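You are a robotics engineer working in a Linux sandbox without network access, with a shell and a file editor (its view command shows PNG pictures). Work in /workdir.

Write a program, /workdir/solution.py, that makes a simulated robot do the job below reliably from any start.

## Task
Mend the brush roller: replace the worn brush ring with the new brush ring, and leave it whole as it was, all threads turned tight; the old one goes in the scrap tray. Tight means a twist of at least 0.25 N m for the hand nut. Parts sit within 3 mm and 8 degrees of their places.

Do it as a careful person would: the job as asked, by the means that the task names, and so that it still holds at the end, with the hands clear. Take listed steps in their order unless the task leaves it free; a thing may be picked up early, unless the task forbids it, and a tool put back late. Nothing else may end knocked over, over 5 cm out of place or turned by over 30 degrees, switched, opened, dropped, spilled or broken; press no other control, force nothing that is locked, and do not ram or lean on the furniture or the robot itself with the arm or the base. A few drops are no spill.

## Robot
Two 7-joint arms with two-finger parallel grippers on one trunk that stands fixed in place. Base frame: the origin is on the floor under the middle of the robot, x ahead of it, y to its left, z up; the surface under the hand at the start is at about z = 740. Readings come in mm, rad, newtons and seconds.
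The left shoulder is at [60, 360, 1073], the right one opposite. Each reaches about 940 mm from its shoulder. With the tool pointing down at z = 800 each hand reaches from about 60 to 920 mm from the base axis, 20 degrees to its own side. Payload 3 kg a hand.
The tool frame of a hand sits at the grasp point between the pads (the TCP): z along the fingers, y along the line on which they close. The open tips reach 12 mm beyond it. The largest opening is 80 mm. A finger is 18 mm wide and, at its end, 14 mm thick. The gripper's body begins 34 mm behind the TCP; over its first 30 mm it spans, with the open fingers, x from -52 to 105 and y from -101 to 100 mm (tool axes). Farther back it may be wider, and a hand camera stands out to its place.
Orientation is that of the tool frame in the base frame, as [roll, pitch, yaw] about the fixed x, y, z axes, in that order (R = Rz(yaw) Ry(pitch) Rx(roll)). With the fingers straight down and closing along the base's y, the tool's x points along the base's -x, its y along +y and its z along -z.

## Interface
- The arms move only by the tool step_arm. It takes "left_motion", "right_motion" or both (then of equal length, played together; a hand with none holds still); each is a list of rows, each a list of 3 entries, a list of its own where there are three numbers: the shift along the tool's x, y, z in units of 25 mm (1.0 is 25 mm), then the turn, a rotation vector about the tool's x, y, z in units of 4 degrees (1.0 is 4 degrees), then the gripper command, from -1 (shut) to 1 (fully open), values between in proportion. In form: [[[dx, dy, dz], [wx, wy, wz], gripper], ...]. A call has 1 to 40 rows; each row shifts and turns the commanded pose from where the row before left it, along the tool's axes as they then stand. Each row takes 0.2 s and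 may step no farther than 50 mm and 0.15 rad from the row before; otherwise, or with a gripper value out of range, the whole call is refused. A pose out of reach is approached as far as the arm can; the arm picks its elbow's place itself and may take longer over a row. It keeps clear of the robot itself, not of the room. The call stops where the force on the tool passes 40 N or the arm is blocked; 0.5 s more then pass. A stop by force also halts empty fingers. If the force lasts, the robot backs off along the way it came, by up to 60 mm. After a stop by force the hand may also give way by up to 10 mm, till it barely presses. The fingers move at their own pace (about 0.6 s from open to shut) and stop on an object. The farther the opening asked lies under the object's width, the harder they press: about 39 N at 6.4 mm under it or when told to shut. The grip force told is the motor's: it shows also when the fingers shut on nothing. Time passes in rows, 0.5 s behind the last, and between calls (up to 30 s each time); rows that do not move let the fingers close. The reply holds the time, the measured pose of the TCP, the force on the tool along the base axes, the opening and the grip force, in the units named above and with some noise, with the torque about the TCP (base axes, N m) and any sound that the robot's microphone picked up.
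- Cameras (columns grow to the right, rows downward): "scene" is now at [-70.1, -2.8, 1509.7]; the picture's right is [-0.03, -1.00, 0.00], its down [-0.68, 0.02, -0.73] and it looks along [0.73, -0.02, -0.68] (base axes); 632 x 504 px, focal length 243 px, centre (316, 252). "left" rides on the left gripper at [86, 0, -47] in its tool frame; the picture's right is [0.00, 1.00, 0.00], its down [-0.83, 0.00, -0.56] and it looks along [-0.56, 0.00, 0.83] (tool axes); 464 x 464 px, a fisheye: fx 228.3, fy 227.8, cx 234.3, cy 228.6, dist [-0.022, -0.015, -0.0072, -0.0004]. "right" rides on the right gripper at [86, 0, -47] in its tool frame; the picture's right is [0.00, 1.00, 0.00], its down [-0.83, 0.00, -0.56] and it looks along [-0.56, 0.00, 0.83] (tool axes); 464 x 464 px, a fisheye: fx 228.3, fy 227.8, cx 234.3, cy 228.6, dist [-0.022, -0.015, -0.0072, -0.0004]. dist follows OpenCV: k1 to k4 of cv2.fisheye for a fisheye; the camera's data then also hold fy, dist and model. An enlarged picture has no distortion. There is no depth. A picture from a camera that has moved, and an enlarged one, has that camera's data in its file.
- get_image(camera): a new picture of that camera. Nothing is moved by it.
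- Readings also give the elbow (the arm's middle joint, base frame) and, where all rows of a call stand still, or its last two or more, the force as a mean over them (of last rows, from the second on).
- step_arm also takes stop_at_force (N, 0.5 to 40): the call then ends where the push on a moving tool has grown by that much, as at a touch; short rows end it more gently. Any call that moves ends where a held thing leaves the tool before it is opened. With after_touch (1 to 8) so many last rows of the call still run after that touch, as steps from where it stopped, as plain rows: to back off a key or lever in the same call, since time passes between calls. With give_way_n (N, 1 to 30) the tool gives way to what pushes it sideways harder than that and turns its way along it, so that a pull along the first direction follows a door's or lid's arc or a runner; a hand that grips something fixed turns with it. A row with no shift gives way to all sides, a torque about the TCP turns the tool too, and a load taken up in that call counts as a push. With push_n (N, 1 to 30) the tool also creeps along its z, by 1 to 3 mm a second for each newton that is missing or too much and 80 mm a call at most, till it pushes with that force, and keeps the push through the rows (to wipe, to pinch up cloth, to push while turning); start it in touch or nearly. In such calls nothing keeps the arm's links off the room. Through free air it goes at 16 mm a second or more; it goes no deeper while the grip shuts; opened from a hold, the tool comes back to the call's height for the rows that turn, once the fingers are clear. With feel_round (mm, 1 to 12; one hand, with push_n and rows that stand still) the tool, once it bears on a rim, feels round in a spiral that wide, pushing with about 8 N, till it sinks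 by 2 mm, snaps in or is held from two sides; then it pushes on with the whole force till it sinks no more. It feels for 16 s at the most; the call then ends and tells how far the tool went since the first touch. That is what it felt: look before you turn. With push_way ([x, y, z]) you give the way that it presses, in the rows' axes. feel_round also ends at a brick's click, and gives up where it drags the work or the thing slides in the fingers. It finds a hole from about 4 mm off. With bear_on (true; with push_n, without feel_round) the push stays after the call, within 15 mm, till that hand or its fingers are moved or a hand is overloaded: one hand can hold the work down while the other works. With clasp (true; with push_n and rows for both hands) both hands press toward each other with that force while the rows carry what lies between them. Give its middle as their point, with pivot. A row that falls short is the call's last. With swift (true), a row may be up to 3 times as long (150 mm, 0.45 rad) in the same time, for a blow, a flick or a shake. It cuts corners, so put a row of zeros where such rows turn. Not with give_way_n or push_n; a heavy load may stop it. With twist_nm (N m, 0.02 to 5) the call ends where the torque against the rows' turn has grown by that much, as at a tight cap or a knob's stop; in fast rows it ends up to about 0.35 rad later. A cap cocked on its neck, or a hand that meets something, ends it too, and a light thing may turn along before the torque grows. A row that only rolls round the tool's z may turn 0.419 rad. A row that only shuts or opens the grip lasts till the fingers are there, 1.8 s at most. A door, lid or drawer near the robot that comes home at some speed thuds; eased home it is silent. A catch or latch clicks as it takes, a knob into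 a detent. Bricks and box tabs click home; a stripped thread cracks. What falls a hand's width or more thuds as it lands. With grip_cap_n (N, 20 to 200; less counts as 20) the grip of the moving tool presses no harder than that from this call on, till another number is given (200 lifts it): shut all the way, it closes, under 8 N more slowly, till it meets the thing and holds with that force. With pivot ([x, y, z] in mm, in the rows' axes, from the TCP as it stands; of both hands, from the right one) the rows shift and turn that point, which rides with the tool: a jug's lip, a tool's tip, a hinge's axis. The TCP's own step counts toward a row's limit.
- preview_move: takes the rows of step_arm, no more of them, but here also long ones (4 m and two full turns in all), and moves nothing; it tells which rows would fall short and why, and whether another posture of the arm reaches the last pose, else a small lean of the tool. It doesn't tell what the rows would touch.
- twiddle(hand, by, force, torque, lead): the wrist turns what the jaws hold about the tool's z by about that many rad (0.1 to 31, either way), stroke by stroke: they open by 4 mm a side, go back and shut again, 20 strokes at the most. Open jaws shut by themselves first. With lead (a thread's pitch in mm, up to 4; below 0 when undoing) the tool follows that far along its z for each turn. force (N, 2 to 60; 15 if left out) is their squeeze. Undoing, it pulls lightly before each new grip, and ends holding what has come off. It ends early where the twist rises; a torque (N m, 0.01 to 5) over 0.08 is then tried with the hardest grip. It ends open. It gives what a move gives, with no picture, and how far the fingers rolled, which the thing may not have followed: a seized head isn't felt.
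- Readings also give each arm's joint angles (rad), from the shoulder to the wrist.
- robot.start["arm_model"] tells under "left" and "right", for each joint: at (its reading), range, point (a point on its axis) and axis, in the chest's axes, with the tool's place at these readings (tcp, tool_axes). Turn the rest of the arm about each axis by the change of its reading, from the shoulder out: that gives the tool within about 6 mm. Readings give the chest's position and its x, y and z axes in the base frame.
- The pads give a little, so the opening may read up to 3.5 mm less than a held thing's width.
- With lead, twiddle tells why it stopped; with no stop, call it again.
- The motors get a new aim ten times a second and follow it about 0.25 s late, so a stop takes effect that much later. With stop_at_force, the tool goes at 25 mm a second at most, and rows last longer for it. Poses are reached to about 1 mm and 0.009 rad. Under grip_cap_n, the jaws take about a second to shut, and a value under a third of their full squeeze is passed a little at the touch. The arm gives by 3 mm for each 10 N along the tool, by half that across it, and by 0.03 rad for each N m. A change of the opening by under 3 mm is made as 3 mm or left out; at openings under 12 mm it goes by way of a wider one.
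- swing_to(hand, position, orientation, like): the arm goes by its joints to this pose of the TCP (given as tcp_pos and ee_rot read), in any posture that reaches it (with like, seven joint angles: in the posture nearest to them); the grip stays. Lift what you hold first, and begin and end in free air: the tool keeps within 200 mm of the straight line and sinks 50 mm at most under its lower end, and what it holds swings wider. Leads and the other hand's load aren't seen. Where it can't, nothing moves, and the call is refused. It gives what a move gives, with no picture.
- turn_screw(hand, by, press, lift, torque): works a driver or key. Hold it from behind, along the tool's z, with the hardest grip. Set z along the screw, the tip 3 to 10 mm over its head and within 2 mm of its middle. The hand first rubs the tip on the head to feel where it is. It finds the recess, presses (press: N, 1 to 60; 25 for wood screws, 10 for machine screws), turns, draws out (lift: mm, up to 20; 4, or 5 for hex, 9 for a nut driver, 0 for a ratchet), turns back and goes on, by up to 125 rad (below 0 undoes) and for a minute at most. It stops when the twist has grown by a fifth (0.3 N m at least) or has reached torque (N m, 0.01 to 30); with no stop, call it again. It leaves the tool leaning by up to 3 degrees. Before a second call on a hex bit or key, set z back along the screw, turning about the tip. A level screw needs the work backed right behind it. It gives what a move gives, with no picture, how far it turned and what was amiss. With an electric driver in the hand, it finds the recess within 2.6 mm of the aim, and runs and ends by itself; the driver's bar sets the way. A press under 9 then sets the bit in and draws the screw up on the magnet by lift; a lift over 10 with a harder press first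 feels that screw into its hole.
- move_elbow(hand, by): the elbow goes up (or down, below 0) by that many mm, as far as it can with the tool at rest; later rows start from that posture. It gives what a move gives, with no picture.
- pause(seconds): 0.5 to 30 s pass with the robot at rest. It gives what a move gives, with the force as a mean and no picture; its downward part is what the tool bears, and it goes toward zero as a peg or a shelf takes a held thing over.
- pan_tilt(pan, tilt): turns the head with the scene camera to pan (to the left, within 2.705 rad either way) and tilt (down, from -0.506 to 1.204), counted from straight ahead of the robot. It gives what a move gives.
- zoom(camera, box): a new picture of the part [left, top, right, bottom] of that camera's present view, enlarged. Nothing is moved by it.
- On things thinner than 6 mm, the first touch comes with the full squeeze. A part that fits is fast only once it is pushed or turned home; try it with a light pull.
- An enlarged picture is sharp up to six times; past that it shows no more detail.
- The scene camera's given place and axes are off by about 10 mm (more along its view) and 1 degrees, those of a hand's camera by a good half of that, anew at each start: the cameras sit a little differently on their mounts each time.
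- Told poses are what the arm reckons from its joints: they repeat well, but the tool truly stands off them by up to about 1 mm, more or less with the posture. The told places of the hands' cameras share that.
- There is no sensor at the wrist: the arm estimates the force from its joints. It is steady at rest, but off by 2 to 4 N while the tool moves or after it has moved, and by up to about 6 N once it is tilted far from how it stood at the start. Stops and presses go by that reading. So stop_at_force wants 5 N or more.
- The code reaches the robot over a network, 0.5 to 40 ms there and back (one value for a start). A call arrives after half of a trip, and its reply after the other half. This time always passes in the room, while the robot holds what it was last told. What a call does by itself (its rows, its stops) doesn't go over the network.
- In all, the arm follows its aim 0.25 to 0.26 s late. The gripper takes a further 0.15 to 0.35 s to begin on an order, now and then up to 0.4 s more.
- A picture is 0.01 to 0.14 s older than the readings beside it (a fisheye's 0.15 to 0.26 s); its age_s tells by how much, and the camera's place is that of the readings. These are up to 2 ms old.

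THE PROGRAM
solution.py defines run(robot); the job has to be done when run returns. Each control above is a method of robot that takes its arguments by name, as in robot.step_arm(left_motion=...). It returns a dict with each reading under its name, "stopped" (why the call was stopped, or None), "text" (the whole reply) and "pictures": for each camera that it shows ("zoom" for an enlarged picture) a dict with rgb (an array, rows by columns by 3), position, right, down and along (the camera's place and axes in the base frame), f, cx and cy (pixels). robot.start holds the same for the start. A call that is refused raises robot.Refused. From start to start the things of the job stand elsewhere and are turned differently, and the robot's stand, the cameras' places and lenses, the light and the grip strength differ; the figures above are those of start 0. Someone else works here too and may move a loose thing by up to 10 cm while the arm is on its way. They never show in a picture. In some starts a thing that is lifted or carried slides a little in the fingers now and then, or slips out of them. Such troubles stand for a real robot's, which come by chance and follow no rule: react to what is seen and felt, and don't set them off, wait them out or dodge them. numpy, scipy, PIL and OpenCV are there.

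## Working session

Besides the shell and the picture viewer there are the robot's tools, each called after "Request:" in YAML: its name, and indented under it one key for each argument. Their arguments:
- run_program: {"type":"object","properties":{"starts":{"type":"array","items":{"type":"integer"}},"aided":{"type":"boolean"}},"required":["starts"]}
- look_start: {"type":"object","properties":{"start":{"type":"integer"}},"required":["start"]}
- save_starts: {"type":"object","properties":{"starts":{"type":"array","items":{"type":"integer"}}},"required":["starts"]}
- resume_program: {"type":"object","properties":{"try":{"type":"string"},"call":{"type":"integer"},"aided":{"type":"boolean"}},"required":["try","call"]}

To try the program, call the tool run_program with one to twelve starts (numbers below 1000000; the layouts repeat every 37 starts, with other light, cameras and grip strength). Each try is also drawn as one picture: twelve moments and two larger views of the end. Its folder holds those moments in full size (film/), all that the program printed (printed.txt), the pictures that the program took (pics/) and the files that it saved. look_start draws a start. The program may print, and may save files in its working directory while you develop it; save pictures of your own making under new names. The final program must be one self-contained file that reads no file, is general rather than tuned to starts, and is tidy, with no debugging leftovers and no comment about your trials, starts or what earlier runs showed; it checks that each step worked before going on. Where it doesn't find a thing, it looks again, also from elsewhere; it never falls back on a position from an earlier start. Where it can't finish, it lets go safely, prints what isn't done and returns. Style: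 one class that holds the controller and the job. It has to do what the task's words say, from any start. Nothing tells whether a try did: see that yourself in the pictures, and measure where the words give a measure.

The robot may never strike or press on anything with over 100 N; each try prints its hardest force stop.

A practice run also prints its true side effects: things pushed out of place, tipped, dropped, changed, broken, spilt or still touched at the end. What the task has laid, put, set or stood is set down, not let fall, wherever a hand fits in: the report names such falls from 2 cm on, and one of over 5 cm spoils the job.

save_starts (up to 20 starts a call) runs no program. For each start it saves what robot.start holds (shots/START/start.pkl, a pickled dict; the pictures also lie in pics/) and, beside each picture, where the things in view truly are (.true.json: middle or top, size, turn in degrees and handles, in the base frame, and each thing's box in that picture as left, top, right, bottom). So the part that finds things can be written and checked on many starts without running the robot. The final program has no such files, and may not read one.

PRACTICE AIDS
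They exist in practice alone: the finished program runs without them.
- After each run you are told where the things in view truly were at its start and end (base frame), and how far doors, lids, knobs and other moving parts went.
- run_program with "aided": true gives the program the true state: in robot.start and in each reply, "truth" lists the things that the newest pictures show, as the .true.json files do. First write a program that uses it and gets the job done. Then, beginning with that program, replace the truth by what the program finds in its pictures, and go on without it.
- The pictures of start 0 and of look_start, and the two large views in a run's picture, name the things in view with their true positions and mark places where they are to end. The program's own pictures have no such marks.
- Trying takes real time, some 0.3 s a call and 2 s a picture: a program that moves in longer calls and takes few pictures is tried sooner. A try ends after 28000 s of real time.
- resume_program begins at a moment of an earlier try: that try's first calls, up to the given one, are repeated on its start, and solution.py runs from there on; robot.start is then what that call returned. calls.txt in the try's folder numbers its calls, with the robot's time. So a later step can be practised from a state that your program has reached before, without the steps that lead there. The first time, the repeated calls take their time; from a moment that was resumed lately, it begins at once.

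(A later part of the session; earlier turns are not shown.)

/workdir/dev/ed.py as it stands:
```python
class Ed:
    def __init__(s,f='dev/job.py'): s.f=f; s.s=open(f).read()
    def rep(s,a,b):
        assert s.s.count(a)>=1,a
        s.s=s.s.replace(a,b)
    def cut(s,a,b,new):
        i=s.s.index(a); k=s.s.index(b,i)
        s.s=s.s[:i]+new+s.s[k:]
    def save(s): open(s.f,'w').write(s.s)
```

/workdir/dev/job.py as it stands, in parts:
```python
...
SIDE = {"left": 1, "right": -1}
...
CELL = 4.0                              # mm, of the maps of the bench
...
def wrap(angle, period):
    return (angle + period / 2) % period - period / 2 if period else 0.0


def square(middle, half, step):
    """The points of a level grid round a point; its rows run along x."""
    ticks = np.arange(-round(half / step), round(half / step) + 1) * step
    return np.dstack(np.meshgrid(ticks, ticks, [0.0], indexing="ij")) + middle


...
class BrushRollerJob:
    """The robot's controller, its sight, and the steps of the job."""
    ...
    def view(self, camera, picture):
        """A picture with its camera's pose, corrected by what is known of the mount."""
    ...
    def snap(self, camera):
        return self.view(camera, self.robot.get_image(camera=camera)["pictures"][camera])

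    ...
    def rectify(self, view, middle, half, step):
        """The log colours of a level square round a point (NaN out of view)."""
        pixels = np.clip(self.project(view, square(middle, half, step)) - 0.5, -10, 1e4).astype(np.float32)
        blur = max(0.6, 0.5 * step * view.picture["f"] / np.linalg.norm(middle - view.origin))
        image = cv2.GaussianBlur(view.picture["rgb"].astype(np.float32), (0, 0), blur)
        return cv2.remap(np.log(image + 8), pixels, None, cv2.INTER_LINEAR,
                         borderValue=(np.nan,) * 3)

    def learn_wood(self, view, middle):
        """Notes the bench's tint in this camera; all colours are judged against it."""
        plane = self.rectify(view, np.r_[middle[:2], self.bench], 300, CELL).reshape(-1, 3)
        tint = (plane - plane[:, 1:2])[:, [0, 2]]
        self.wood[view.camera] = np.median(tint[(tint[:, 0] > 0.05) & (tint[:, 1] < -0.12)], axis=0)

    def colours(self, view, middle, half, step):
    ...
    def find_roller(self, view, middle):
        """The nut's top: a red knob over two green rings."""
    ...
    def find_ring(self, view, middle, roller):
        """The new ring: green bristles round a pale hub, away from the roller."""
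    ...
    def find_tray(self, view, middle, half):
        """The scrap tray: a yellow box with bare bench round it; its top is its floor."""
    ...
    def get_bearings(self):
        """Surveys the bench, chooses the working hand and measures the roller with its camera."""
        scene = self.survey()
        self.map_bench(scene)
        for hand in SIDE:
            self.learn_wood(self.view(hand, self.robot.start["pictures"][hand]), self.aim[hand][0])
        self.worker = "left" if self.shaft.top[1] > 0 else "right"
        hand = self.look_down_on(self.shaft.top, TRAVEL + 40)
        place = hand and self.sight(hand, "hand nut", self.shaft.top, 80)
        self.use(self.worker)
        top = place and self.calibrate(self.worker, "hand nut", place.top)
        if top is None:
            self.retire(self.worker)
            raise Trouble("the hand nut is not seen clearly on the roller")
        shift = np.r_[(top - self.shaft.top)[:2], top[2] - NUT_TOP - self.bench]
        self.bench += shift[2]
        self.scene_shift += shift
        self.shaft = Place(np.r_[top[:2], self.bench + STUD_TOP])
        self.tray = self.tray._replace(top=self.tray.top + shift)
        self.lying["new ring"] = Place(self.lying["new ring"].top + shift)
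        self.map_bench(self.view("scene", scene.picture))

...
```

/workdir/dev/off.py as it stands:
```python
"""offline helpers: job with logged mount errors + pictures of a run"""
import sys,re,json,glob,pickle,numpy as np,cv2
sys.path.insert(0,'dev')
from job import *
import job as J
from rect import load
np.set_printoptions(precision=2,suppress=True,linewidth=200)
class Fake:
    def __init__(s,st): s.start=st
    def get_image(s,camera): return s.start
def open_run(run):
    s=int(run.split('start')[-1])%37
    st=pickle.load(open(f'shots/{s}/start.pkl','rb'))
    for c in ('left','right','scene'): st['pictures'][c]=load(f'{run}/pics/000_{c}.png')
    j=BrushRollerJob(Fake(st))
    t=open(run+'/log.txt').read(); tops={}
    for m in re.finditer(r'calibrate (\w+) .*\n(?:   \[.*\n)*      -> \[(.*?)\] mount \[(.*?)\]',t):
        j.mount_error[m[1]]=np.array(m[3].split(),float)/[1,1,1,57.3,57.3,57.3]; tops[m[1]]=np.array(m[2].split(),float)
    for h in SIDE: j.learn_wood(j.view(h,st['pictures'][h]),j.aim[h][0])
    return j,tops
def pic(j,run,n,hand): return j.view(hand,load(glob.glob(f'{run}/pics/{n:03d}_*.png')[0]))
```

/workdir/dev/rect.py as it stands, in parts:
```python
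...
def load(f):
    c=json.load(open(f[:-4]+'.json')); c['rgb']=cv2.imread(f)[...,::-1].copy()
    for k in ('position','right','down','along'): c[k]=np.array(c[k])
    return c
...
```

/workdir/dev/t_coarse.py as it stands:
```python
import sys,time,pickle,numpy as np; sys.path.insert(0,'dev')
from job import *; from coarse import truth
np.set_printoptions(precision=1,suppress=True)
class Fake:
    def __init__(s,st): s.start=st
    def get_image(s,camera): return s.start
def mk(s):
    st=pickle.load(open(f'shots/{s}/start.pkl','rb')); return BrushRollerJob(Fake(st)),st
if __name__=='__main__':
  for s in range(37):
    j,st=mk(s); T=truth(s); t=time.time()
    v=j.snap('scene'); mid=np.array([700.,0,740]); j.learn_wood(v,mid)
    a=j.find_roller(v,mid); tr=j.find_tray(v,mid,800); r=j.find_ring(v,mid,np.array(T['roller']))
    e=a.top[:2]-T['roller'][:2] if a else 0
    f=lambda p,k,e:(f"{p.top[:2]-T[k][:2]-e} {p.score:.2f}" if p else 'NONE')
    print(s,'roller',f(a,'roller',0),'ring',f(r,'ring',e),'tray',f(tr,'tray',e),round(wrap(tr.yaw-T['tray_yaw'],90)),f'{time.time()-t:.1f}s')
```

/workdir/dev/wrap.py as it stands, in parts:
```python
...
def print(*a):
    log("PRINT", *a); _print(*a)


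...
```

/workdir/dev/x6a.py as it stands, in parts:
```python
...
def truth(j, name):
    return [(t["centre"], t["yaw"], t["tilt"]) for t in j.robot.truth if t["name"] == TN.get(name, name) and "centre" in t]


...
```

Request:
save_starts:
  starts: [1020,1021,1022,1023,1024,1025,1026,1027,1028,1029,1030,1031,1032,1033,1034,1035,1036,1037,1038,1039]

```text
shots/1020: start.pkl, pics/000_scene.true.json, pics/000_right.true.json, pics/000_left.true.json
shots/1021: start.pkl, pics/000_scene.true.json, pics/000_right.true.json, pics/000_left.true.json
shots/1022: start.pkl, pics/000_scene.true.json, pics/000_right.true.json, pics/000_left.true.json
shots/1023: start.pkl, pics/000_scene.true.json, pics/000_right.true.json, pics/000_left.true.json
shots/1024: start.pkl, pics/000_scene.true.json, pics/000_right.true.json, pics/000_left.true.json
shots/1025: start.pkl, pics/000_scene.true.json, pics/000_right.true.json, pics/000_left.true.json
shots/1026: start.pkl, pics/000_scene.true.json, pics/000_right.true.json, pics/000_left.true.json
shots/1027: start.pkl, pics/000_scene.true.json, pics/000_right.true.json, pics/000_left.true.json
shots/1028: start.pkl, pics/000_scene.true.json, pics/000_right.true.json, pics/000_left.true.json
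shots/1029: start.pkl, pics/000_scene.true.json, pics/000_right.true.json, pics/000_left.true.json
shots/1030: start.pkl, pics/000_scene.true.json, pics/000_right.true.json, pics/000_left.true.json
shots/1031: start.pkl, pics/000_scene.true.json, pics/000_right.true.json, pics/000_left.true.json
shots/1032: start.pkl, pics/000_scene.true.json, pics/000_right.true.json, pics/000_left.true.json
shots/1033: start.pkl, pics/000_scene.true.json, pics/000_right.true.json, pics/000_left.true.json
shots/1034: start.pkl, pics/000_scene.true.json, pics/000_right.true.json, pics/000_left.true.json
shots/1035: start.pkl, pics/000_scene.true.json, pics/000_right.true.json, pics/000_left.true.json
shots/1036: start.pkl, pics/000_scene.true.json, pics/000_right.true.json, pics/000_left.true.json
shots/1037: start.pkl, pics/000_scene.true.json, pics/000_right.true.json, pics/000_left.true.json
shots/1038: start.pkl, pics/000_scene.true.json, pics/000_right.true.json, pics/000_left.true.json
shots/1039: start.pkl, pics/000_scene.true.json, pics/000_right.true.json, pics/000_left.true.json
```

```bash
cd /workdir && cp dev/job.py dev/job_v5.py && cat dev/cat.py dev/rect.py | head -60; sed -n 1,40p dev/coarse.py; ls shots/11 shots/11/pics
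```

```text
import sys,cv2,numpy as np
# cat.py out ncols size files...
out=sys.argv[1];nc=int(sys.argv[2]);sz=int(sys.argv[3])
ims=[]
for f in sys.argv[4:]:
    im=cv2.imread(f); k=sz/max(im.shape[:2]); im=cv2.resize(im,None,fx=k,fy=k,interpolation=cv2.INTER_CUBIC if k>1 else cv2.INTER_AREA)
    c=np.zeros((sz,sz,3),np.uint8); c[:im.shape[0],:im.shape[1]]=im[:sz,:sz]
    cv2.putText(c,'/'.join(f.split('/')[-3::2]),(4,14),0,0.45,(0,255,255),1); ims.append(c)
while len(ims)%nc: ims.append(ims[0]*0)
cv2.imwrite(out,np.vstack([np.hstack(ims[i:i+nc]) for i in range(0,len(ims),nc)]))
import sys,json,cv2,numpy as np
def load(f):
    c=json.load(open(f[:-4]+'.json')); c['rgb']=cv2.imread(f)[...,::-1].copy()
    for k in ('position','right','down','along'): c[k]=np.array(c[k])
    return c
def rect(c,ctr,half,step,fix=np.zeros(3)):
    R=np.column_stack([c['right'],c['down'],c['along']]); t=np.arange(-half,half,step)
    X,Y=np.meshgrid(ctr[0]+t,ctr[1]+t,indexing='ij')
    d=(np.dstack([X,Y,X*0+ctr[2]])-c['position']-R@fix)@R
    return cv2.remap(c['rgb'],(c['cx']+c['f']*d[...,0]/d[...,2]).astype('f4'),(c['cy']+c['f']*d[...,1]/d[...,2]).astype('f4'),cv2.INTER_CUBIC)
if __name__=='__main__':
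    out=[]
    for f,ctr,half in [('runs/004_start0/pics/015_zoom.png',(647,44,953),30),('runs/007_start0/pics/044_zoom.png',(521,104,746),36),('runs/010_start0/pics/105_zoom.png',(645,40,930),20)]:
        st=2*half/600; im=(255*(rect(load(f),ctr,half,st)/255.)**0.6).astype('u1')[...,::-1].copy()
        for k in range(-half//5*5,half+1,5):
            p=int((k+half)/st); cv2.line(im,(p,0),(p,600),(255,255,0),1); cv2.line(im,(0,p),(600,p),(255,255,0),1)
        out.append(im)
    cv2.imwrite('v.png',np.hstack(out))
import pickle,json,cv2,numpy as np,sys
def truth(s):
    th={}
    for c in ['scene','left','right']:
        for t in json.load(open(f'shots/{s}/pics/000_{c}.true.json'))['things']:
            p=t.get('centre',t.get('top'))
            if t['name']=='hand nut': th['roller']=p
            if t['name']=='brush ring' and p[2]<770: th['ring']=p
            if t['name']=='scrap tray': th['tray']=p; th['tray_yaw']=t['yaw']
    return th
if __name__=='__main__':
  import matplotlib
shots/11:
pics
start.pkl

shots/11/pics:
000_left.json
000_left.png
000_left.true.json
000_right.json
000_right.png
000_right.true.json
000_scene.json
000_scene.png
000_scene.true.json
```

```bash
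cd /workdir && cat > dev/t_wood.py <<'E'
import sys,pickle,glob,numpy as np,cv2; sys.path.insert(0,'dev')
from job import *; from coarse import truth
from t_coarse import mk
np.set_printoptions(precision=2,suppress=True,linewidth=200)
S=sorted(int(p.split('/')[1]) for p in glob.glob('shots/*'))
rows=[]
for s in S:
    j,st=mk(s); T=truth(s); r=np.array(T['roller'])
    out=[]
    for cam in ('scene','left','right'):
        v=j.view(cam,st['pictures'][cam])
        mid=np.r_[r[:2],740.]
        pl=j.rectify(v,mid,300,4.0); g=square(mid,300,4.0)
        ok=~np.isnan(pl[...,0])
        t=(pl-pl[...,1:2])[...,[0,2]][ok]
        # mode
        H,xe,ye=np.histogram2d(t[:,0],t[:,1],bins=[np.arange(-1,1.5,0.02),np.arange(-1.5,1,0.02)])
        H=cv2.GaussianBlur(H,(0,0),1.5); i,k=np.unravel_index(H.argmax(),H.shape)
        mode=np.array([xe[i]+.01,ye[k]+.01]); share=(np.linalg.norm(t-mode,axis=1)<0.085).mean()
        out.append((mode,np.median(t,axis=0),share,ok.mean(),np.exp(np.median(pl[ok][:,1]))))
    print(s,*[f"| {m} d{np.abs(m-md).max():.2f} sh {sh:.2f} vis {vi:.2f} g {g:.0f}" for m,md,sh,vi,g in out])
E
python3 dev/t_wood.py
```

```text
0 | [ 0.17 -0.25] d0.01 sh 0.72 vis 1.00 g 114 | [ 0.17 -0.25] d0.01 sh 0.71 vis 0.99 g 138 | [ 0.17 -0.25] d0.00 sh 0.72 vis 1.00 g 130
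1 | [ 0.17 -0.31] d0.01 sh 0.76 vis 1.00 g 130 | [ 0.17 -0.33] d0.01 sh 0.77 vis 1.00 g 134 | [ 0.19 -0.31] d0.01 sh 0.75 vis 0.97 g 129
2 | [ 0.17 -0.27] d0.01 sh 0.71 vis 1.00 g 133 | [ 0.17 -0.25] d0.01 sh 0.69 vis 1.00 g 147 | [ 0.17 -0.27] d0.00 sh 0.67 vis 0.97 g 134
3 | [ 0.23 -0.29] d0.01 sh 0.69 vis 1.00 g 131 | [ 0.23 -0.29] d0.01 sh 0.60 vis 1.00 g 148 | [ 0.21 -0.31] d0.01 sh 0.67 vis 1.00 g 155
4 | [ 0.19 -0.23] d0.01 sh 0.70 vis 1.00 g 126 | [ 0.11 -0.19] d0.01 sh 0.68 vis 1.00 g 127 | [ 0.17 -0.21] d0.01 sh 0.70 vis 1.00 g 122
5 | [ 0.17 -0.27] d0.00 sh 0.72 vis 1.00 g 140 | [ 0.15 -0.23] d0.00 sh 0.76 vis 1.00 g 135 | [ 0.17 -0.23] d0.00 sh 0.74 vis 0.93 g 142
6 | [ 0.17 -0.27] d0.00 sh 0.69 vis 1.00 g 155 | [ 0.19 -0.27] d0.01 sh 0.66 vis 1.00 g 137 | [ 0.19 -0.29] d0.01 sh 0.66 vis 1.00 g 125
7 | [ 0.13 -0.23] d0.01 sh 0.72 vis 1.00 g 133 | [ 0.23 -0.27] d0.00 sh 0.70 vis 0.99 g 127 | [ 0.19 -0.25] d0.01 sh 0.70 vis 1.00 g 129
8 | [ 0.19 -0.25] d0.00 sh 0.70 vis 1.00 g 120 | [ 0.15 -0.23] d0.01 sh 0.72 vis 1.00 g 134 | [ 0.17 -0.23] d0.01 sh 0.69 vis 1.00 g 148
9 | [ 0.27 -0.31] d0.01 sh 0.69 vis 1.00 g 117 | [ 0.29 -0.31] d0.01 sh 0.70 vis 1.00 g 124 | [ 0.25 -0.27] d0.01 sh 0.68 vis 0.98 g 117
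10 | [ 0.27 -0.31] d0.01 sh 0.70 vis 1.00 g 138 | [ 0.17 -0.23] d0.01 sh 0.65 vis 1.00 g 154 | [ 0.17 -0.23] d0.01 sh 0.70 vis 1.00 g 126
11 | [ 0.17 -0.21] d0.00 sh 0.68 vis 1.00 g 112 | [-0.03 -0.11] d0.01 sh 0.63 vis 1.00 g 150 | [ 0.21 -0.25] d0.00 sh 0.63 vis 1.00 g 114
12 | [ 0.15 -0.19] d0.01 sh 0.73 vis 1.00 g 134 | [ 0.19 -0.21] d0.01 sh 0.72 vis 1.00 g 133 | [ 0.21 -0.23] d0.01 sh 0.67 vis 0.99 g 106
13 | [ 0.21 -0.29] d0.01 sh 0.70 vis 1.00 g 121 | [ 0.15 -0.27] d0.01 sh 0.71 vis 1.00 g 143 | [ 0.13 -0.25] d0.01 sh 0.69 vis 1.00 g 166
14 | [ 0.13 -0.23] d0.01 sh 0.68 vis 1.00 g 137 | [ 0.15 -0.21] d0.00 sh 0.62 vis 1.00 g 143 | [ 0.15 -0.23] d0.00 sh 0.64 vis 1.00 g 138
15 | [ 0.19 -0.29] d0.01 sh 0.72 vis 1.00 g 125 | [ 0.19 -0.29] d0.01 sh 0.64 vis 1.00 g 116 | [ 0.27 -0.35] d0.00 sh 0.68 vis 1.00 g 118
16 | [ 0.19 -0.27] d0.01 sh 0.75 vis 1.00 g 142 | [ 0.09 -0.19] d0.01 sh 0.74 vis 1.00 g 118 | [ 0.21 -0.25] d0.01 sh 0.71 vis 1.00 g 154
17 | [ 0.17 -0.19] d0.01 sh 0.69 vis 1.00 g 120 | [ 0.19 -0.21] d0.00 sh 0.68 vis 1.00 g 140 | [ 0.19 -0.21] d0.01 sh 0.67 vis 1.00 g 151
18 | [ 0.17 -0.21] d0.01 sh 0.68 vis 1.00 g 117 | [ 0.13 -0.19] d0.01 sh 0.67 vis 1.00 g 119 | [ 0.21 -0.21] d0.00 sh 0.66 vis 1.00 g 122
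19 | [ 0.15 -0.19] d0.01 sh 0.70 vis 1.00 g 130 | [ 0.17 -0.23] d0.01 sh 0.68 vis 1.00 g 132 | [ 0.19 -0.23] d0.01 sh 0.65 vis 1.00 g 143
20 | [ 0.19 -0.25] d0.01 sh 0.74 vis 1.00 g 123 | [ 0.19 -0.25] d0.01 sh 0.66 vis 1.00 g 155 | [ 0.19 -0.27] d0.01 sh 0.71 vis 1.00 g 151
21 | [ 0.25 -0.35] d0.00 sh 0.80 vis 1.00 g 129 | [ 0.19 -0.27] d0.01 sh 0.72 vis 0.97 g 125 | [ 0.25 -0.33] d0.01 sh 0.72 vis 0.97 g 122
22 | [ 0.15 -0.27] d0.01 sh 0.68 vis 1.00 g 141 | [ 0.15 -0.25] d0.01 sh 0.68 vis 1.00 g 156 | [ 0.15 -0.25] d0.00 sh 0.69 vis 1.00 g 176
23 | [ 0.21 -0.31] d0.01 sh 0.71 vis 1.00 g 139 | [ 0.17 -0.27] d0.01 sh 0.72 vis 1.00 g 147 | [ 0.11 -0.23] d0.01 sh 0.70 vis 0.99 g 144
24 | [ 0.21 -0.29] d0.01 sh 0.75 vis 1.00 g 135 | [ 0.19 -0.25] d0.01 sh 0.72 vis 1.00 g 148 | [ 0.21 -0.27] d0.01 sh 0.68 vis 0.98 g 138
25 | [ 0.17 -0.23] d0.01 sh 0.77 vis 1.00 g 149 | [ 0.15 -0.23] d0.01 sh 0.74 vis 1.00 g 154 | [ 0.17 -0.23] d0.01 sh 0.75 vis 0.94 g 178
26 | [ 0.19 -0.25] d0.01 sh 0.70 vis 1.00 g 127 | [ 0.19 -0.23] d0.01 sh 0.65 vis 1.00 g 143 | [ 0.19 -0.23] d0.01 sh 0.65 vis 1.00 g 147
27 | [ 0.21 -0.27] d0.01 sh 0.73 vis 1.00 g 135 | [ 0.15 -0.23] d0.00 sh 0.67 vis 1.00 g 139 | [ 0.13 -0.23] d0.00 sh 0.64 vis 1.00 g 135
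28 | [ 0.21 -0.27] d0.00 sh 0.72 vis 1.00 g 139 | [ 0.13 -0.23] d0.00 sh 0.66 vis 1.00 g 156 | [ 0.19 -0.25] d0.00 sh 0.69 vis 1.00 g 156
29 | [ 0.19 -0.23] d0.00 sh 0.73 vis 1.00 g 129 | [ 0.13 -0.19] d0.00 sh 0.73 vis 1.00 g 130 | [ 0.19 -0.25] d0.01 sh 0.67 vis 1.00 g 129
30 | [ 0.21 -0.31] d0.00 sh 0.76 vis 1.00 g 127 | [ 0.21 -0.29] d0.01 sh 0.67 vis 1.00 g 136 | [ 0.21 -0.31] d0.01 sh 0.71 vis 1.00 g 131
31 | [ 0.21 -0.25] d0.01 sh 0.71 vis 1.00 g 121 | [ 0.13 -0.21] d0.01 sh 0.71 vis 0.99 g 140 | [ 0.17 -0.23] d0.00 sh 0.69 vis 1.00 g 159
32 | [ 0.23 -0.29] d0.01 sh 0.73 vis 1.00 g 135 | [ 0.19 -0.25] d0.01 sh 0.73 vis 1.00 g 135 | [ 0.15 -0.25] d0.01 sh 0.75 vis 1.00 g 148
33 | [ 0.11 -0.19] d0.01 sh 0.67 vis 1.00 g 130 | [ 0.13 -0.19] d0.00 sh 0.63 vis 1.00 g 142 | [ 0.11 -0.15] d0.01 sh 0.63 vis 0.92 g 136
34 | [ 0.21 -0.29] d0.00 sh 0.72 vis 1.00 g 133 | [ 0.17 -0.29] d0.01 sh 0.71 vis 1.00 g 128 | [ 0.19 -0.27] d0.01 sh 0.70 vis 1.00 g 132
35 | [ 0.17 -0.25] d0.01 sh 0.63 vis 1.00 g 120 | [ 0.17 -0.25] d0.00 sh 0.62 vis 1.00 g 146 | [ 0.15 -0.25] d0.00 sh 0.62 vis 1.00 g 157
36 | [ 0.17 -0.27] d0.01 sh 0.72 vis 1.00 g 144 | [ 0.21 -0.27] d0.00 sh 0.76 vis 0.99 g 129 | [ 0.17 -0.27] d0.01 sh 0.73 vis 1.00 g 134
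1000 | [ 0.21 -0.33] d0.01 sh 0.75 vis 1.00 g 131 | [ 0.23 -0.33] d0.01 sh 0.76 vis 1.00 g 148 | [ 0.25 -0.35] d0.01 sh 0.73 vis 1.00 g 126
1001 | [ 0.11 -0.17] d0.00 sh 0.67 vis 1.00 g 133 | [ 0.15 -0.19] d0.01 sh 0.66 vis 1.00 g 117 | [ 0.11 -0.17] d0.01 sh 0.69 vis 1.00 g 123
1002 | [ 0.23 -0.29] d0.01 sh 0.66 vis 1.00 g 102 | [ 0.19 -0.27] d0.01 sh 0.61 vis 0.99 g 111 | [ 0.25 -0.31] d0.00 sh 0.67 vis 1.00 g 124
1003 | [ 0.17 -0.23] d0.00 sh 0.75 vis 1.00 g 120 | [ 0.21 -0.25] d0.01 sh 0.70 vis 1.00 g 129 | [ 0.11 -0.19] d0.01 sh 0.71 vis 1.00 g 132
1004 | [ 0.21 -0.25] d0.01 sh 0.77 vis 1.00 g 122 | [ 0.19 -0.25] d0.00 sh 0.77 vis 1.00 g 122 | [ 0.21 -0.27] d0.01 sh 0.74 vis 1.00 g 117
1005 | [ 0.19 -0.27] d0.01 sh 0.62 vis 1.00 g 126 | [ 0.17 -0.25] d0.01 sh 0.64 vis 1.00 g 128 | [ 0.19 -0.27] d0.01 sh 0.67 vis 1.00 g 141
1006 | [ 0.11 -0.23] d0.01 sh 0.72 vis 1.00 g 131 | [ 0.19 -0.27] d0.01 sh 0.65 vis 1.00 g 141 | [ 0.19 -0.25] d0.01 sh 0.69 vis 1.00 g 138
1007 | [ 0.15 -0.25] d0.01 sh 0.69 vis 1.00 g 141 | [ 0.17 -0.25] d0.00 sh 0.72 vis 1.00 g 152 | [ 0.15 -0.25] d0.01 sh 0.70 vis 1.00 g 137
1008 | [ 0.23 -0.27] d0.01 sh 0.70 vis 1.00 g 132 | [ 0.23 -0.27] d0.00 sh 0.71 vis 1.00 g 125 | [ 0.23 -0.27] d0.00 sh 0.67 vis 1.00 g 143
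1009 | [ 0.25 -0.31] d0.00 sh 0.79 vis 1.00 g 107 | [ 0.21 -0.29] d0.01 sh 0.70 vis 1.00 g 127 | [ 0.17 -0.27] d0.01 sh 0.69 vis 1.00 g 133
1010 | [ 0.25 -0.31] d0.01 sh 0.65 vis 1.00 g 133 | [ 0.21 -0.31] d0.01 sh 0.60 vis 1.00 g 154 | [ 0.25 -0.31] d0.02 sh 0.58 vis 0.97 g 139
1011 | [ 0.17 -0.25] d0.01 sh 0.69 vis 1.00 g 125 | [ 0.17 -0.23] d0.01 sh 0.70 vis 1.00 g 138 | [ 0.19 -0.23] d0.01 sh 0.69 vis 1.00 g 133
1012 | [ 0.25 -0.29] d0.01 sh 0.68 vis 1.00 g 132 | [ 0.19 -0.25] d0.01 sh 0.71 vis 1.00 g 151 | [ 0.19 -0.27] d0.01 sh 0.70 vis 1.00 g 143
1013 | [ 0.19 -0.27] d0.01 sh 0.68 vis 1.00 g 128 | [ 0.17 -0.23] d0.00 sh 0.64 vis 1.00 g 131 | [ 0.19 -0.25] d0.01 sh 0.63 vis 0.98 g 133
1014 | [ 0.23 -0.27] d0.01 sh 0.66 vis 1.00 g 100 | [ 0.17 -0.25] d0.00 sh 0.65 vis 1.00 g 147 | [ 0.19 -0.27] d0.01 sh 0.67 vis 1.00 g 109
1015 | [ 0.23 -0.31] d0.00 sh 0.73 vis 1.00 g 116 | [ 0.23 -0.31] d0.01 sh 0.73 vis 1.00 g 117 | [ 0.19 -0.29] d0.01 sh 0.69 vis 1.00 g 129
1016 | [ 0.27 -0.23] d0.00 sh 0.68 vis 1.00 g 116 | [ 0.15 -0.19] d0.00 sh 0.70 vis 1.00 g 124 | [ 0.15 -0.19] d0.01 sh 0.66 vis 1.00 g 133
1017 | [ 0.19 -0.25] d0.01 sh 0.67 vis 1.00 g 125 | [ 0.23 -0.27] d0.01 sh 0.66 vis 1.00 g 149 | [ 0.17 -0.23] d0.01 sh 0.68 vis 1.00 g 136
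1018 | [ 0.23 -0.29] d0.01 sh 0.72 vis 1.00 g 132 | [ 0.13 -0.21] d0.00 sh 0.66 vis 1.00 g 144 | [ 0.17 -0.25] d0.01 sh 0.68 vis 1.00 g 139
1019 | [ 0.21 -0.29] d0.01 sh 0.67 vis 1.00 g 118 | [ 0.19 -0.27] d0.01 sh 0.67 vis 1.00 g 127 | [ 0.19 -0.27] d0.01 sh 0.71 vis 1.00 g 122
1020 | [ 0.15 -0.19] d0.01 sh 0.75 vis 1.00 g 117 | [ 0.15 -0.21] d0.01 sh 0.73 vis 1.00 g 135 | [ 0.11 -0.19] d0.01 sh 0.73 vis 1.00 g 145
1021 | [ 0.17 -0.21] d0.00 sh 0.72 vis 1.00 g 122 | [ 0.15 -0.17] d0.00 sh 0.68 vis 1.00 g 117 | [ 0.17 -0.21] d0.01 sh 0.69 vis 1.00 g 98
1022 | [ 0.25 -0.25] d0.01 sh 0.68 vis 1.00 g 106 | [ 0.19 -0.21] d0.00 sh 0.68 vis 0.99 g 84 | [ 0.23 -0.25] d0.01 sh 0.64 vis 0.93 g 110
1023 | [ 0.27 -0.33] d0.01 sh 0.69 vis 1.00 g 132 | [ 0.23 -0.29] d0.01 sh 0.74 vis 1.00 g 126 | [ 0.21 -0.29] d0.01 sh 0.73 vis 1.00 g 134
1024 | [ 0.19 -0.29] d0.00 sh 0.72 vis 1.00 g 115 | [ 0.09 -0.23] d0.00 sh 0.75 vis 1.00 g 150 | [ 0.21 -0.29] d0.01 sh 0.76 vis 1.00 g 120
1025 | [ 0.15 -0.19] d0.00 sh 0.67 vis 1.00 g 136 | [ 0.15 -0.19] d0.01 sh 0.64 vis 1.00 g 142 | [ 0.11 -0.17] d0.01 sh 0.63 vis 0.97 g 118
1026 | [ 0.17 -0.27] d0.00 sh 0.70 vis 1.00 g 141 | [ 0.15 -0.27] d0.01 sh 0.67 vis 1.00 g 169 | [ 0.21 -0.29] d0.01 sh 0.64 vis 1.00 g 159
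1027 | [ 0.19 -0.29] d0.01 sh 0.67 vis 1.00 g 116 | [ 0.17 -0.27] d0.01 sh 0.65 vis 1.00 g 124 | [ 0.17 -0.27] d0.01 sh 0.66 vis 1.00 g 123
1028 | [ 0.19 -0.27] d0.00 sh 0.74 vis 1.00 g 106 | [ 0.17 -0.25] d0.01 sh 0.73 vis 1.00 g 139 | [ 0.15 -0.25] d0.00 sh 0.67 vis 1.00 g 128
1029 | [ 0.15 -0.15] d0.01 sh 0.73 vis 1.00 g 125 | [ 0.13 -0.15] d0.00 sh 0.69 vis 1.00 g 131 | [ 0.17 -0.19] d0.01 sh 0.66 vis 1.00 g 116
1030 | [ 0.23 -0.31] d0.01 sh 0.70 vis 1.00 g 140 | [ 0.21 -0.33] d0.01 sh 0.67 vis 1.00 g 157 | [ 0.17 -0.27] d0.01 sh 0.68 vis 1.00 g 140
1031 | [ 0.17 -0.21] d0.01 sh 0.80 vis 1.00 g 125 | [ 0.17 -0.21] d0.01 sh 0.75 vis 1.00 g 123 | [ 0.15 -0.23] d0.01 sh 0.75 vis 1.00 g 113
1032 | [ 0.19 -0.23] d0.01 sh 0.67 vis 1.00 g 124 | [ 0.21 -0.27] d0.01 sh 0.64 vis 1.00 g 150 | [ 0.25 -0.27] d0.01 sh 0.63 vis 0.97 g 139
1033 | [ 0.19 -0.25] d0.01 sh 0.69 vis 1.00 g 117 | [ 0.23 -0.25] d0.01 sh 0.69 vis 1.00 g 122 | [ 0.27 -0.29] d0.01 sh 0.67 vis 1.00 g 117
1034 | [ 0.17 -0.27] d0.01 sh 0.66 vis 1.00 g 125 | [ 0.21 -0.29] d0.01 sh 0.61 vis 1.00 g 127 | [ 0.19 -0.29] d0.01 sh 0.62 vis 1.00 g 138
1035 | [ 0.19 -0.19] d0.01 sh 0.75 vis 1.00 g 126 | [ 0.19 -0.23] d0.01 sh 0.71 vis 1.00 g 128 | [ 0.17 -0.19] d0.00 sh 0.70 vis 1.00 g 144
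1036 | [ 0.21 -0.25] d0.01 sh 0.68 vis 1.00 g 131 | [ 0.21 -0.25] d0.01 sh 0.69 vis 1.00 g 138 | [ 0.21 -0.25] d0.00 sh 0.73 vis 1.00 g 122
1037 | [ 0.17 -0.25] d0.01 sh 0.72 vis 1.00 g 130 | [ 0.17 -0.23] d0.01 sh 0.73 vis 1.00 g 138 | [ 0.23 -0.29] d0.01 sh 0.76 vis 0.98 g 132
1038 | [ 0.15 -0.19] d0.00 sh 0.67 vis 1.00 g 116 | [ 0.11 -0.17] d0.01 sh 0.67 vis 1.00 g 123 | [ 0.19 -0.21] d0.01 sh 0.70 vis 0.97 g 126
1039 | [ 0.23 -0.27] d0.01 sh 0.67 vis 1.00 g 118 | [ 0.23 -0.37] d0.01 sh 0.61 vis 1.00 g 161 | [ 0.17 -0.21] d0.01 sh 0.66 vis 1.00 g 142
```

```bash
cd /workdir && python3 - <<'E'
import sys; sys.path.insert(0,'dev')
from ed import Ed
e=Ed()
e.rep('''        """Notes the bench's tint in this camera; all colours are judged against it."""
        plane = self.rectify(view, np.r_[middle[:2], self.bench], 300, CELL).reshape(-1, 3)
        tint = (plane - plane[:, 1:2])[:, [0, 2]]
        self.wood[view.camera] = np.median(tint[(tint[:, 0] > 0.05) & (tint[:, 1] < -0.12)], axis=0)
''','''        """Notes the commonest tint round a point, the bench's; all colours are judged against it."""
        plane = self.rectify(view, np.r_[middle[:2], self.bench], 300, CELL).reshape(-1, 3)
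        tints = (plane - plane[:, 1:2])[np.isfinite(plane[:, 1])][:, [0, 2]]
        likes = [np.linalg.norm(tints - tint, axis=1) < 0.05 for tint in tints[::97]]
        self.wood[view.camera] = np.median(tints[max(likes, key=np.sum)], axis=0)
''')
e.rep("self.learn_wood(self.view(hand, self.robot.start[\"pictures\"][hand]), self.aim[hand][0])","self.learn_wood(self.view(hand, self.robot.start[\"pictures\"][hand]), self.shaft.top)")
e.save()
E
sed -i "s/j.learn_wood(j.view(h,st\['pictures'\]\[h\]),j.aim\[h\]\[0\])/j.learn_wood(j.view(h,st['pictures'][h]),np.array([700.,0,740]))/" dev/off.py
cat > dev/t_coarse.py <<'E'
import sys,time,pickle,glob,numpy as np; sys.path.insert(0,'dev')
from job import *; from coarse import truth
np.set_printoptions(precision=2,suppress=True)
class Fake:
    def __init__(s,st): s.start=st
    def get_image(s,camera): return s.start
def mk(s):
    st=pickle.load(open(f'shots/{s}/start.pkl','rb')); return BrushRollerJob(Fake(st)),st
def one(s):
    j,st=mk(s); T=truth(s); t=time.time()
    v=j.snap('scene'); mid=np.array([700.,0,740]); j.learn_wood(v,mid)
    a=j.find_roller(v,mid); tr=j.find_tray(v,mid,800); r=j.find_ring(v,mid,np.array(T['roller']))
    e=a.top[:2]-T['roller'][:2] if a else 0
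    for h in SIDE: j.learn_wood(j.view(h,st['pictures'][h]),np.array(T['roller']))
    f=lambda p,k,e:(f"{(p.top[:2]-T[k][:2]-e).round()} {p.score:.2f}" if p else 'NONE')
    return ' '.join(str(x) for x in (s,'roller',f(a,'roller',0),'ring',f(r,'ring',e),'tray',f(tr,'tray',e),tr and round(wrap(tr.yaw-T['tray_yaw'],90)),*j.wood.values(),f'{time.time()-t:.1f}s'))
if __name__=='__main__':
    from multiprocessing import Pool
    cv2.setNumThreads(1)
    S=sorted(int(p.split('/')[1]) for p in glob.glob('shots/*'))
    with Pool(4) as p:
        for l in p.imap(one,S): print(l)
E
nproc; python3 dev/t_coarse.py
```

```text
2
0 roller [9. 0.] 0.90 ring [-1. -3.] 0.82 tray [22. -5.] 1.18 3 [ 0.17 -0.26] [ 0.17 -0.25] [ 0.17 -0.25] 1.9s
1 roller [13. -4.] 0.88 ring [-3. -1.] 0.84 tray [ 17. -11.] 1.21 2 [ 0.18 -0.3 ] [ 0.18 -0.34] [ 0.19 -0.31] 2.1s
2 roller [ 9. 28.] 0.94 ring [-6.  3.] 0.90 tray [ 6. -7.] 1.20 2 [ 0.17 -0.27] [ 0.16 -0.26] [ 0.18 -0.28] 1.8s
3 roller [21.  0.] 0.93 ring [-2. -2.] 1.10 tray [ 13. -25.] 1.10 -3 [ 0.23 -0.3 ] [ 0.24 -0.29] [ 0.22 -0.3 ] 2.1s
4 roller [-17.  10.] 0.98 ring [-1.  2.] 1.07 tray [ 4. -1.] 1.27 -4 [ 0.19 -0.22] [ 0.12 -0.18] [ 0.16 -0.21] 2.1s
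5 roller [-17.   6.] 0.75 ring [-8. -6.] 1.08 tray [10.  4.] 1.37 1 [ 0.18 -0.27] [ 0.15 -0.23] [ 0.17 -0.23] 2.0s
6 roller [13.  4.] 0.98 ring [2. 8.] 0.97 tray [12. -7.] 1.19 2 [ 0.18 -0.27] [ 0.19 -0.27] [ 0.2  -0.28] 1.9s
7 roller [7. 2.] 0.92 ring [0. 3.] 1.06 tray [12. -2.] 1.28 -3 [ 0.12 -0.22] [ 0.24 -0.28] [ 0.18 -0.25] 2.0s
8 roller [-3.  6.] 0.63 ring [ 0. -9.] 0.92 tray [10.  8.] 1.21 -5 [ 0.19 -0.25] [ 0.14 -0.23] [ 0.17 -0.22] 1.8s
9 roller [ 5. 12.] 1.00 ring [-2.  4.] 0.95 tray [19. -7.] 1.23 3 [ 0.28 -0.32] [ 0.3  -0.32] [ 0.24 -0.28] 1.9s
10 roller [-7. -4.] 0.96 ring [-15.  -5.] 0.89 tray [20.  2.] 1.27 2 [ 0.28 -0.31] [ 0.17 -0.24] [ 0.18 -0.23] 1.9s
11 roller [27. 14.] 1.00 ring [-8. -1.] 1.01 tray [22. -7.] 1.17 3 [ 0.18 -0.21] [-0.03 -0.11] [ 0.21 -0.25] 1.9s
12 roller [15. -6.] 0.88 ring [ 0. -1.] 0.95 tray [14. -9.] 1.25 3 [ 0.16 -0.18] [ 0.18 -0.21] [ 0.2  -0.23] 1.9s
13 roller [ 1. -4.] 0.73 ring [-13. -12.] 0.84 tray [ 11. -13.] 1.13 0 [ 0.2  -0.28] [ 0.16 -0.27] [ 0.13 -0.25] 1.8s
14 roller [ 5. 12.] 0.83 ring [-1. -1.] 1.17 tray [ 15. -11.] 1.17 3 [ 0.14 -0.24] [ 0.16 -0.22] [ 0.15 -0.23] 1.9s
15 roller [ 37. -10.] 1.00 ring [2. 7.] 0.84 tray [ 18. -20.] 1.09 -2 [ 0.19 -0.3 ] [ 0.2  -0.29] [ 0.27 -0.36] 1.9s
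16 roller [17. 12.] 1.00 ring [-6.  5.] 1.06 tray [10.  2.] 1.21 -7 [ 0.2  -0.26] [ 0.1  -0.18] [ 0.2  -0.26] 1.9s
17 roller [ 7. 10.] 0.75 ring [8. 1.] 0.96 tray [3. 0.] 1.33 1 [ 0.17 -0.2 ] [ 0.19 -0.21] [ 0.18 -0.21] 1.9s
18 roller [ 1. -2.] 1.00 ring [-9. -3.] 0.83 tray [ 13. -12.] 1.09 3 [ 0.17 -0.21] [ 0.14 -0.18] [ 0.21 -0.21] 1.9s
19 roller [-7. 16.] 0.82 ring [ 3. -2.] 1.01 tray [16.  0.] 1.27 -3 [ 0.16 -0.2 ] [ 0.18 -0.22] [ 0.19 -0.23] 1.9s
20 roller [ 23. -38.] 0.90 ring [-15.  -1.] 0.72 tray [14. -7.] 1.16 -6 [ 0.18 -0.26] [ 0.18 -0.25] [ 0.18 -0.26] 2.0s
21 roller [ 41. -12.] 1.00 ring [-6.  2.] 0.87 tray [34. -4.] 1.02 0 [ 0.25 -0.35] [ 0.18 -0.27] [ 0.24 -0.33] 1.9s
22 roller [-29.   2.] 0.82 ring [3. 3.] 0.99 tray [-1.  5.] 1.35 -3 [ 0.15 -0.27] [ 0.15 -0.25] [ 0.15 -0.25] 2.1s
23 roller [ -1. -10.] 1.00 ring [-2. -3.] 1.14 tray [18. -7.] 1.28 0 [ 0.21 -0.31] [ 0.18 -0.28] [ 0.12 -0.24] 2.1s
24 roller [23. -2.] 1.00 ring [-4.  6.] 0.53 tray [  8. -14.] 1.17 2 [ 0.21 -0.29] [ 0.19 -0.26] [ 0.2  -0.26] 1.7s
25 roller [13.  6.] 1.00 ring [-4.  2.] 0.80 tray [20. -9.] 1.17 -2 [ 0.17 -0.23] [ 0.15 -0.22] [ 0.18 -0.22] 2.2s
26 roller [37. -8.] 1.00 ring [ 3. -1.] 1.02 tray [28. -7.] 1.22 3 [ 0.2  -0.25] [ 0.2  -0.23] [ 0.19 -0.22] 2.2s
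27 roller [39. -8.] 1.00 ring [3. 5.] 0.96 tray [ 36. -13.] 1.06 -6 [ 0.21 -0.27] [ 0.15 -0.23] [ 0.13 -0.24] 2.1s
28 roller [25. -8.] 0.97 ring [-5.  3.] 0.88 tray [14. -5.] 1.19 -4 [ 0.21 -0.27] [ 0.13 -0.24] [ 0.19 -0.26] 2.0s
29 roller [27. 18.] 1.00 ring [-10.   8.] 1.01 tray [20. -2.] 1.20 5 [ 0.19 -0.23] [ 0.13 -0.19] [ 0.18 -0.25] 2.1s
30 roller [33. 18.] 0.98 ring [-6. -1.] 0.91 tray [ 26. -21.] 1.09 -3 [ 0.21 -0.31] [ 0.22 -0.28] [ 0.2  -0.31] 2.4s
31 roller [15. -6.] 0.86 ring [-4.  2.] 0.79 tray [13. -2.] 1.19 -2 [ 0.2  -0.25] [ 0.13 -0.21] [ 0.17 -0.23] 2.1s
32 roller [-29.  -6.] 0.91 ring [13.  0.] 0.98 tray [-2.  6.] 1.34 -5 [ 0.22 -0.28] [ 0.2  -0.25] [ 0.16 -0.25] 2.2s
33 roller [  7. -10.] 0.86 ring [-3.  2.] 1.01 tray [11. -8.] 1.20 0 [ 0.11 -0.19] [ 0.13 -0.19] [ 0.12 -0.15] 1.9s
34 roller [  7. -14.] 0.84 ring [-7. -8.] 0.76 tray [13. -8.] 1.21 3 [ 0.21 -0.29] [ 0.17 -0.28] [ 0.18 -0.28] 1.8s
35 roller [-23. -24.] 0.79 ring [-7. -8.] 0.95 tray [12. -3.] 1.28 -1 [ 0.17 -0.26] [ 0.18 -0.25] [ 0.16 -0.25] 2.0s
36 roller [-5. 14.] 0.68 ring [-11. -11.] 0.92 tray [ 8. -4.] 1.31 -1 [ 0.17 -0.27] [ 0.21 -0.27] [ 0.17 -0.26] 1.8s
1000 roller [ -3. -20.] 0.90 ring [-3. -5.] 0.89 tray [ 25. -10.] 1.19 2 [ 0.22 -0.33] [ 0.24 -0.34] [ 0.24 -0.35] 2.1s
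1001 roller [-31.  32.] 0.89 ring [-14. -17.] 0.98 tray [6. 1.] 1.38 2 [ 0.12 -0.18] [ 0.14 -0.19] [ 0.12 -0.18] 2.0s
1002 roller [  9. -12.] 0.89 ring [-6. -1.] 1.07 tray [ 21. -37.] 1.07 -3 [ 0.23 -0.3 ] [ 0.2  -0.26] [ 0.25 -0.32] 2.1s
1003 roller [23.  6.] 1.00 ring [-4.  1.] 1.00 tray [12. -5.] 1.19 -4 [ 0.17 -0.23] [ 0.2  -0.24] [ 0.11 -0.19] 1.8s
1004 roller [ 19. -10.] 0.87 ring [-4. -2.] 0.99 tray [14. -4.] 1.29 1 [ 0.22 -0.26] [ 0.2  -0.25] [ 0.21 -0.26] 1.9s
1005 roller [-31.  12.] 0.81 ring [-6. -4.] 1.02 tray [4. 5.] 1.34 3 [ 0.18 -0.28] [ 0.17 -0.25] [ 0.19 -0.26] 2.1s
1006 roller [11. -2.] 1.00 ring [-4. -1.] 0.98 tray [ 20. -10.] 1.21 3 [ 0.11 -0.22] [ 0.18 -0.27] [ 0.2  -0.26] 2.0s
1007 roller [  1. -18.] 1.00 ring [-8. -4.] 0.94 tray [ 22. -16.] 1.12 1 [ 0.15 -0.24] [ 0.17 -0.25] [ 0.16 -0.24] 2.0s
1008 roller [21. 16.] 0.91 ring [-6.  4.] 0.80 tray [11. -3.] 1.28 3 [ 0.22 -0.28] [ 0.23 -0.27] [ 0.23 -0.28] 2.0s
1009 roller [ 49. -36.] 1.00 ring [-3.  2.] 0.82 tray [ 40. -18.] 1.07 8 [ 0.26 -0.31] [ 0.21 -0.29] [ 0.18 -0.26] 2.0s
1010 roller [ 7. -2.] 1.00 ring [-8.  3.] 1.04 tray [10. -7.] 1.22 3 [ 0.25 -0.3 ] [ 0.22 -0.31] [ 0.24 -0.31] 2.0s
1011 roller [-17.  26.] 0.84 ring [0. 0.] 0.97 tray [10.  7.] 1.31 -3 [ 0.16 -0.24] [ 0.17 -0.22] [ 0.19 -0.22] 1.9s
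1012 roller [-15.  -8.] 0.71 ring [-13.  -4.] 0.81 tray [11. -5.] 1.14 0 [ 0.25 -0.28] [ 0.19 -0.25] [ 0.19 -0.26] 2.0s
1013 roller [5. 0.] 0.92 ring [-1.  3.] 1.02 tray [ 11. -12.] 1.20 3 [ 0.2  -0.27] [ 0.18 -0.24] [ 0.2  -0.26] 2.0s
1014 roller [-11. -14.] 0.98 ring [-6. -5.] 0.82 tray [ 10. -16.] 1.13 -2 [ 0.23 -0.26] [ 0.17 -0.25] [ 0.2  -0.26] 1.9s
1015 roller [5. 0.] 1.00 ring [-2.  5.] 1.15 tray [10.  6.] 1.22 -7 [ 0.23 -0.31] [ 0.24 -0.3 ] [ 0.2  -0.29] 1.8s
1016 roller [7. 6.] 0.96 ring [-12.  -3.] 0.85 tray [ 19. -12.] 1.22 1 [ 0.27 -0.23] [ 0.15 -0.19] [ 0.16 -0.2 ] 2.0s
1017 roller [-27.   6.] 0.80 ring [-5. -7.] 0.95 tray [13.  0.] 1.29 3 [ 0.2  -0.25] [ 0.23 -0.28] [ 0.17 -0.23] 2.0s
1018 roller [13.  0.] 0.94 ring [-5. -2.] 1.03 tray [20.  0.] 1.23 -3 [ 0.23 -0.29] [ 0.14 -0.22] [ 0.17 -0.25] 1.9s
1019 roller [-25.  14.] 0.80 ring [-11.   3.] 0.80 tray [10.  9.] 1.29 0 [ 0.21 -0.29] [ 0.19 -0.27] [ 0.19 -0.27] 2.0s
1020 roller [13. 16.] 1.00 ring [-10.   6.] 0.87 tray [ 14. -20.] 1.07 6 [ 0.16 -0.2 ] [ 0.14 -0.2 ] [ 0.12 -0.2 ] 1.8s
1021 roller [7. 2.] 1.00 ring [-1.  7.] 0.92 tray [ 3. -7.] 1.25 -3 [ 0.17 -0.22] [ 0.16 -0.18] [ 0.16 -0.21] 2.0s
1022 roller [-13.  -6.] 0.98 ring [-6.  1.] 1.08 tray [ 2. -3.] 1.29 0 [ 0.25 -0.26] [ 0.19 -0.21] [ 0.22 -0.26] 2.0s
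1023 roller [-25.  -2.] 0.96 ring [-12.   2.] 0.54 tray [ 8. -2.] 1.30 2 [ 0.26 -0.32] [ 0.22 -0.29] [ 0.2  -0.28] 1.9s
1024 roller [-31. -14.] 1.00 ring [-16. -10.] 0.86 tray [16. -1.] 1.31 -2 [ 0.19 -0.3 ] [ 0.09 -0.23] [ 0.21 -0.29] 1.9s
1025 roller [9. 8.] 0.92 ring [3. 3.] 1.10 tray [12.  1.] 1.31 3 [ 0.16 -0.19] [ 0.14 -0.19] [ 0.12 -0.17] 1.9s
1026 roller [ 15. -12.] 0.86 ring [-5. -7.] 0.96 tray [24. -9.] 1.16 -6 [ 0.17 -0.27] [ 0.16 -0.27] [ 0.22 -0.3 ] 1.9s
1027 roller [-7.  4.] 0.86 ring [-1. -1.] 1.09 tray [18.  7.] 1.29 2 [ 0.18 -0.28] [ 0.17 -0.28] [ 0.17 -0.27] 1.9s
1028 roller [31.  2.] 0.95 ring [-2.  0.] 0.99 tray [ 31. -11.] 1.13 5 [ 0.2  -0.27] [ 0.16 -0.24] [ 0.15 -0.25] 1.7s
1029 roller [-7. -6.] 0.73 ring [-2. -5.] 1.05 tray [14.  3.] 1.29 -3 [ 0.15 -0.15] [ 0.13 -0.16] [ 0.17 -0.2 ] 2.0s
1030 roller [ 3. -6.] 0.92 ring [-8. -2.] 0.90 tray [17. -3.] 1.24 4 [ 0.23 -0.31] [ 0.22 -0.33] [ 0.18 -0.28] 2.0s
1031 roller [27. -6.] 0.96 ring [-3.  5.] 0.93 tray [18. -2.] 1.19 -5 [ 0.17 -0.22] [ 0.16 -0.22] [ 0.14 -0.23] 1.9s
1032 roller [ 3. -6.] 0.92 ring [-3. -2.] 1.08 tray [24. -8.] 1.18 0 [ 0.18 -0.24] [ 0.21 -0.26] [ 0.24 -0.27] 2.0s
1033 roller [-9. 18.] 0.88 ring [-3.  0.] 0.85 tray [9. 0.] 1.23 3 [ 0.18 -0.26] [ 0.23 -0.26] [ 0.27 -0.28] 1.8s
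1034 roller [9. 0.] 1.00 ring [-3.  0.] 0.90 tray [ 16. -11.] 1.10 5 [ 0.18 -0.27] [ 0.2  -0.28] [ 0.19 -0.29] 1.9s
1035 roller [11. -2.] 0.94 ring [1. 6.] 0.92 tray [ 8. -4.] 1.22 -1 [ 0.19 -0.2 ] [ 0.19 -0.23] [ 0.17 -0.19] 2.0s
1036 roller [-27.   4.] 0.83 ring [-5. -3.] 0.97 tray [ 2. -1.] 1.34 3 [ 0.21 -0.25] [ 0.22 -0.26] [ 0.21 -0.25] 2.1s
1037 roller [-7.  8.] 0.88 ring [-7. -5.] 0.96 tray [13.  2.] 1.31 2 [ 0.17 -0.25] [ 0.17 -0.23] [ 0.22 -0.28] 1.8s
1038 roller [-11.  -4.] 0.98 ring [-2. -5.] 1.04 tray [  6. -11.] 1.23 2 [ 0.15 -0.2 ] [ 0.1  -0.17] [ 0.2  -0.22] 1.6s
1039 roller [9. 4.] 0.95 ring [-2. -6.] 1.10 tray [ 21. -21.] 1.08 9 [ 0.24 -0.27] [ 0.23 -0.37] [ 0.18 -0.21] 1.5s
```

```bash
cd /workdir && ls runs/036_start11/pics | grep png | head -30; python3 dev/cat.py v.png 4 350 $(ls runs/036_start11/pics/*.png | head -12)
```

```text
000_left.png
000_right.png
000_scene.png
001_scene.png
005_zoom.png
006_zoom.png
009_scene.png
012_zoom.png
013_zoom.png
016_scene.png
019_zoom.png
020_zoom.png
023_scene.png
026_zoom.png
027_zoom.png
```

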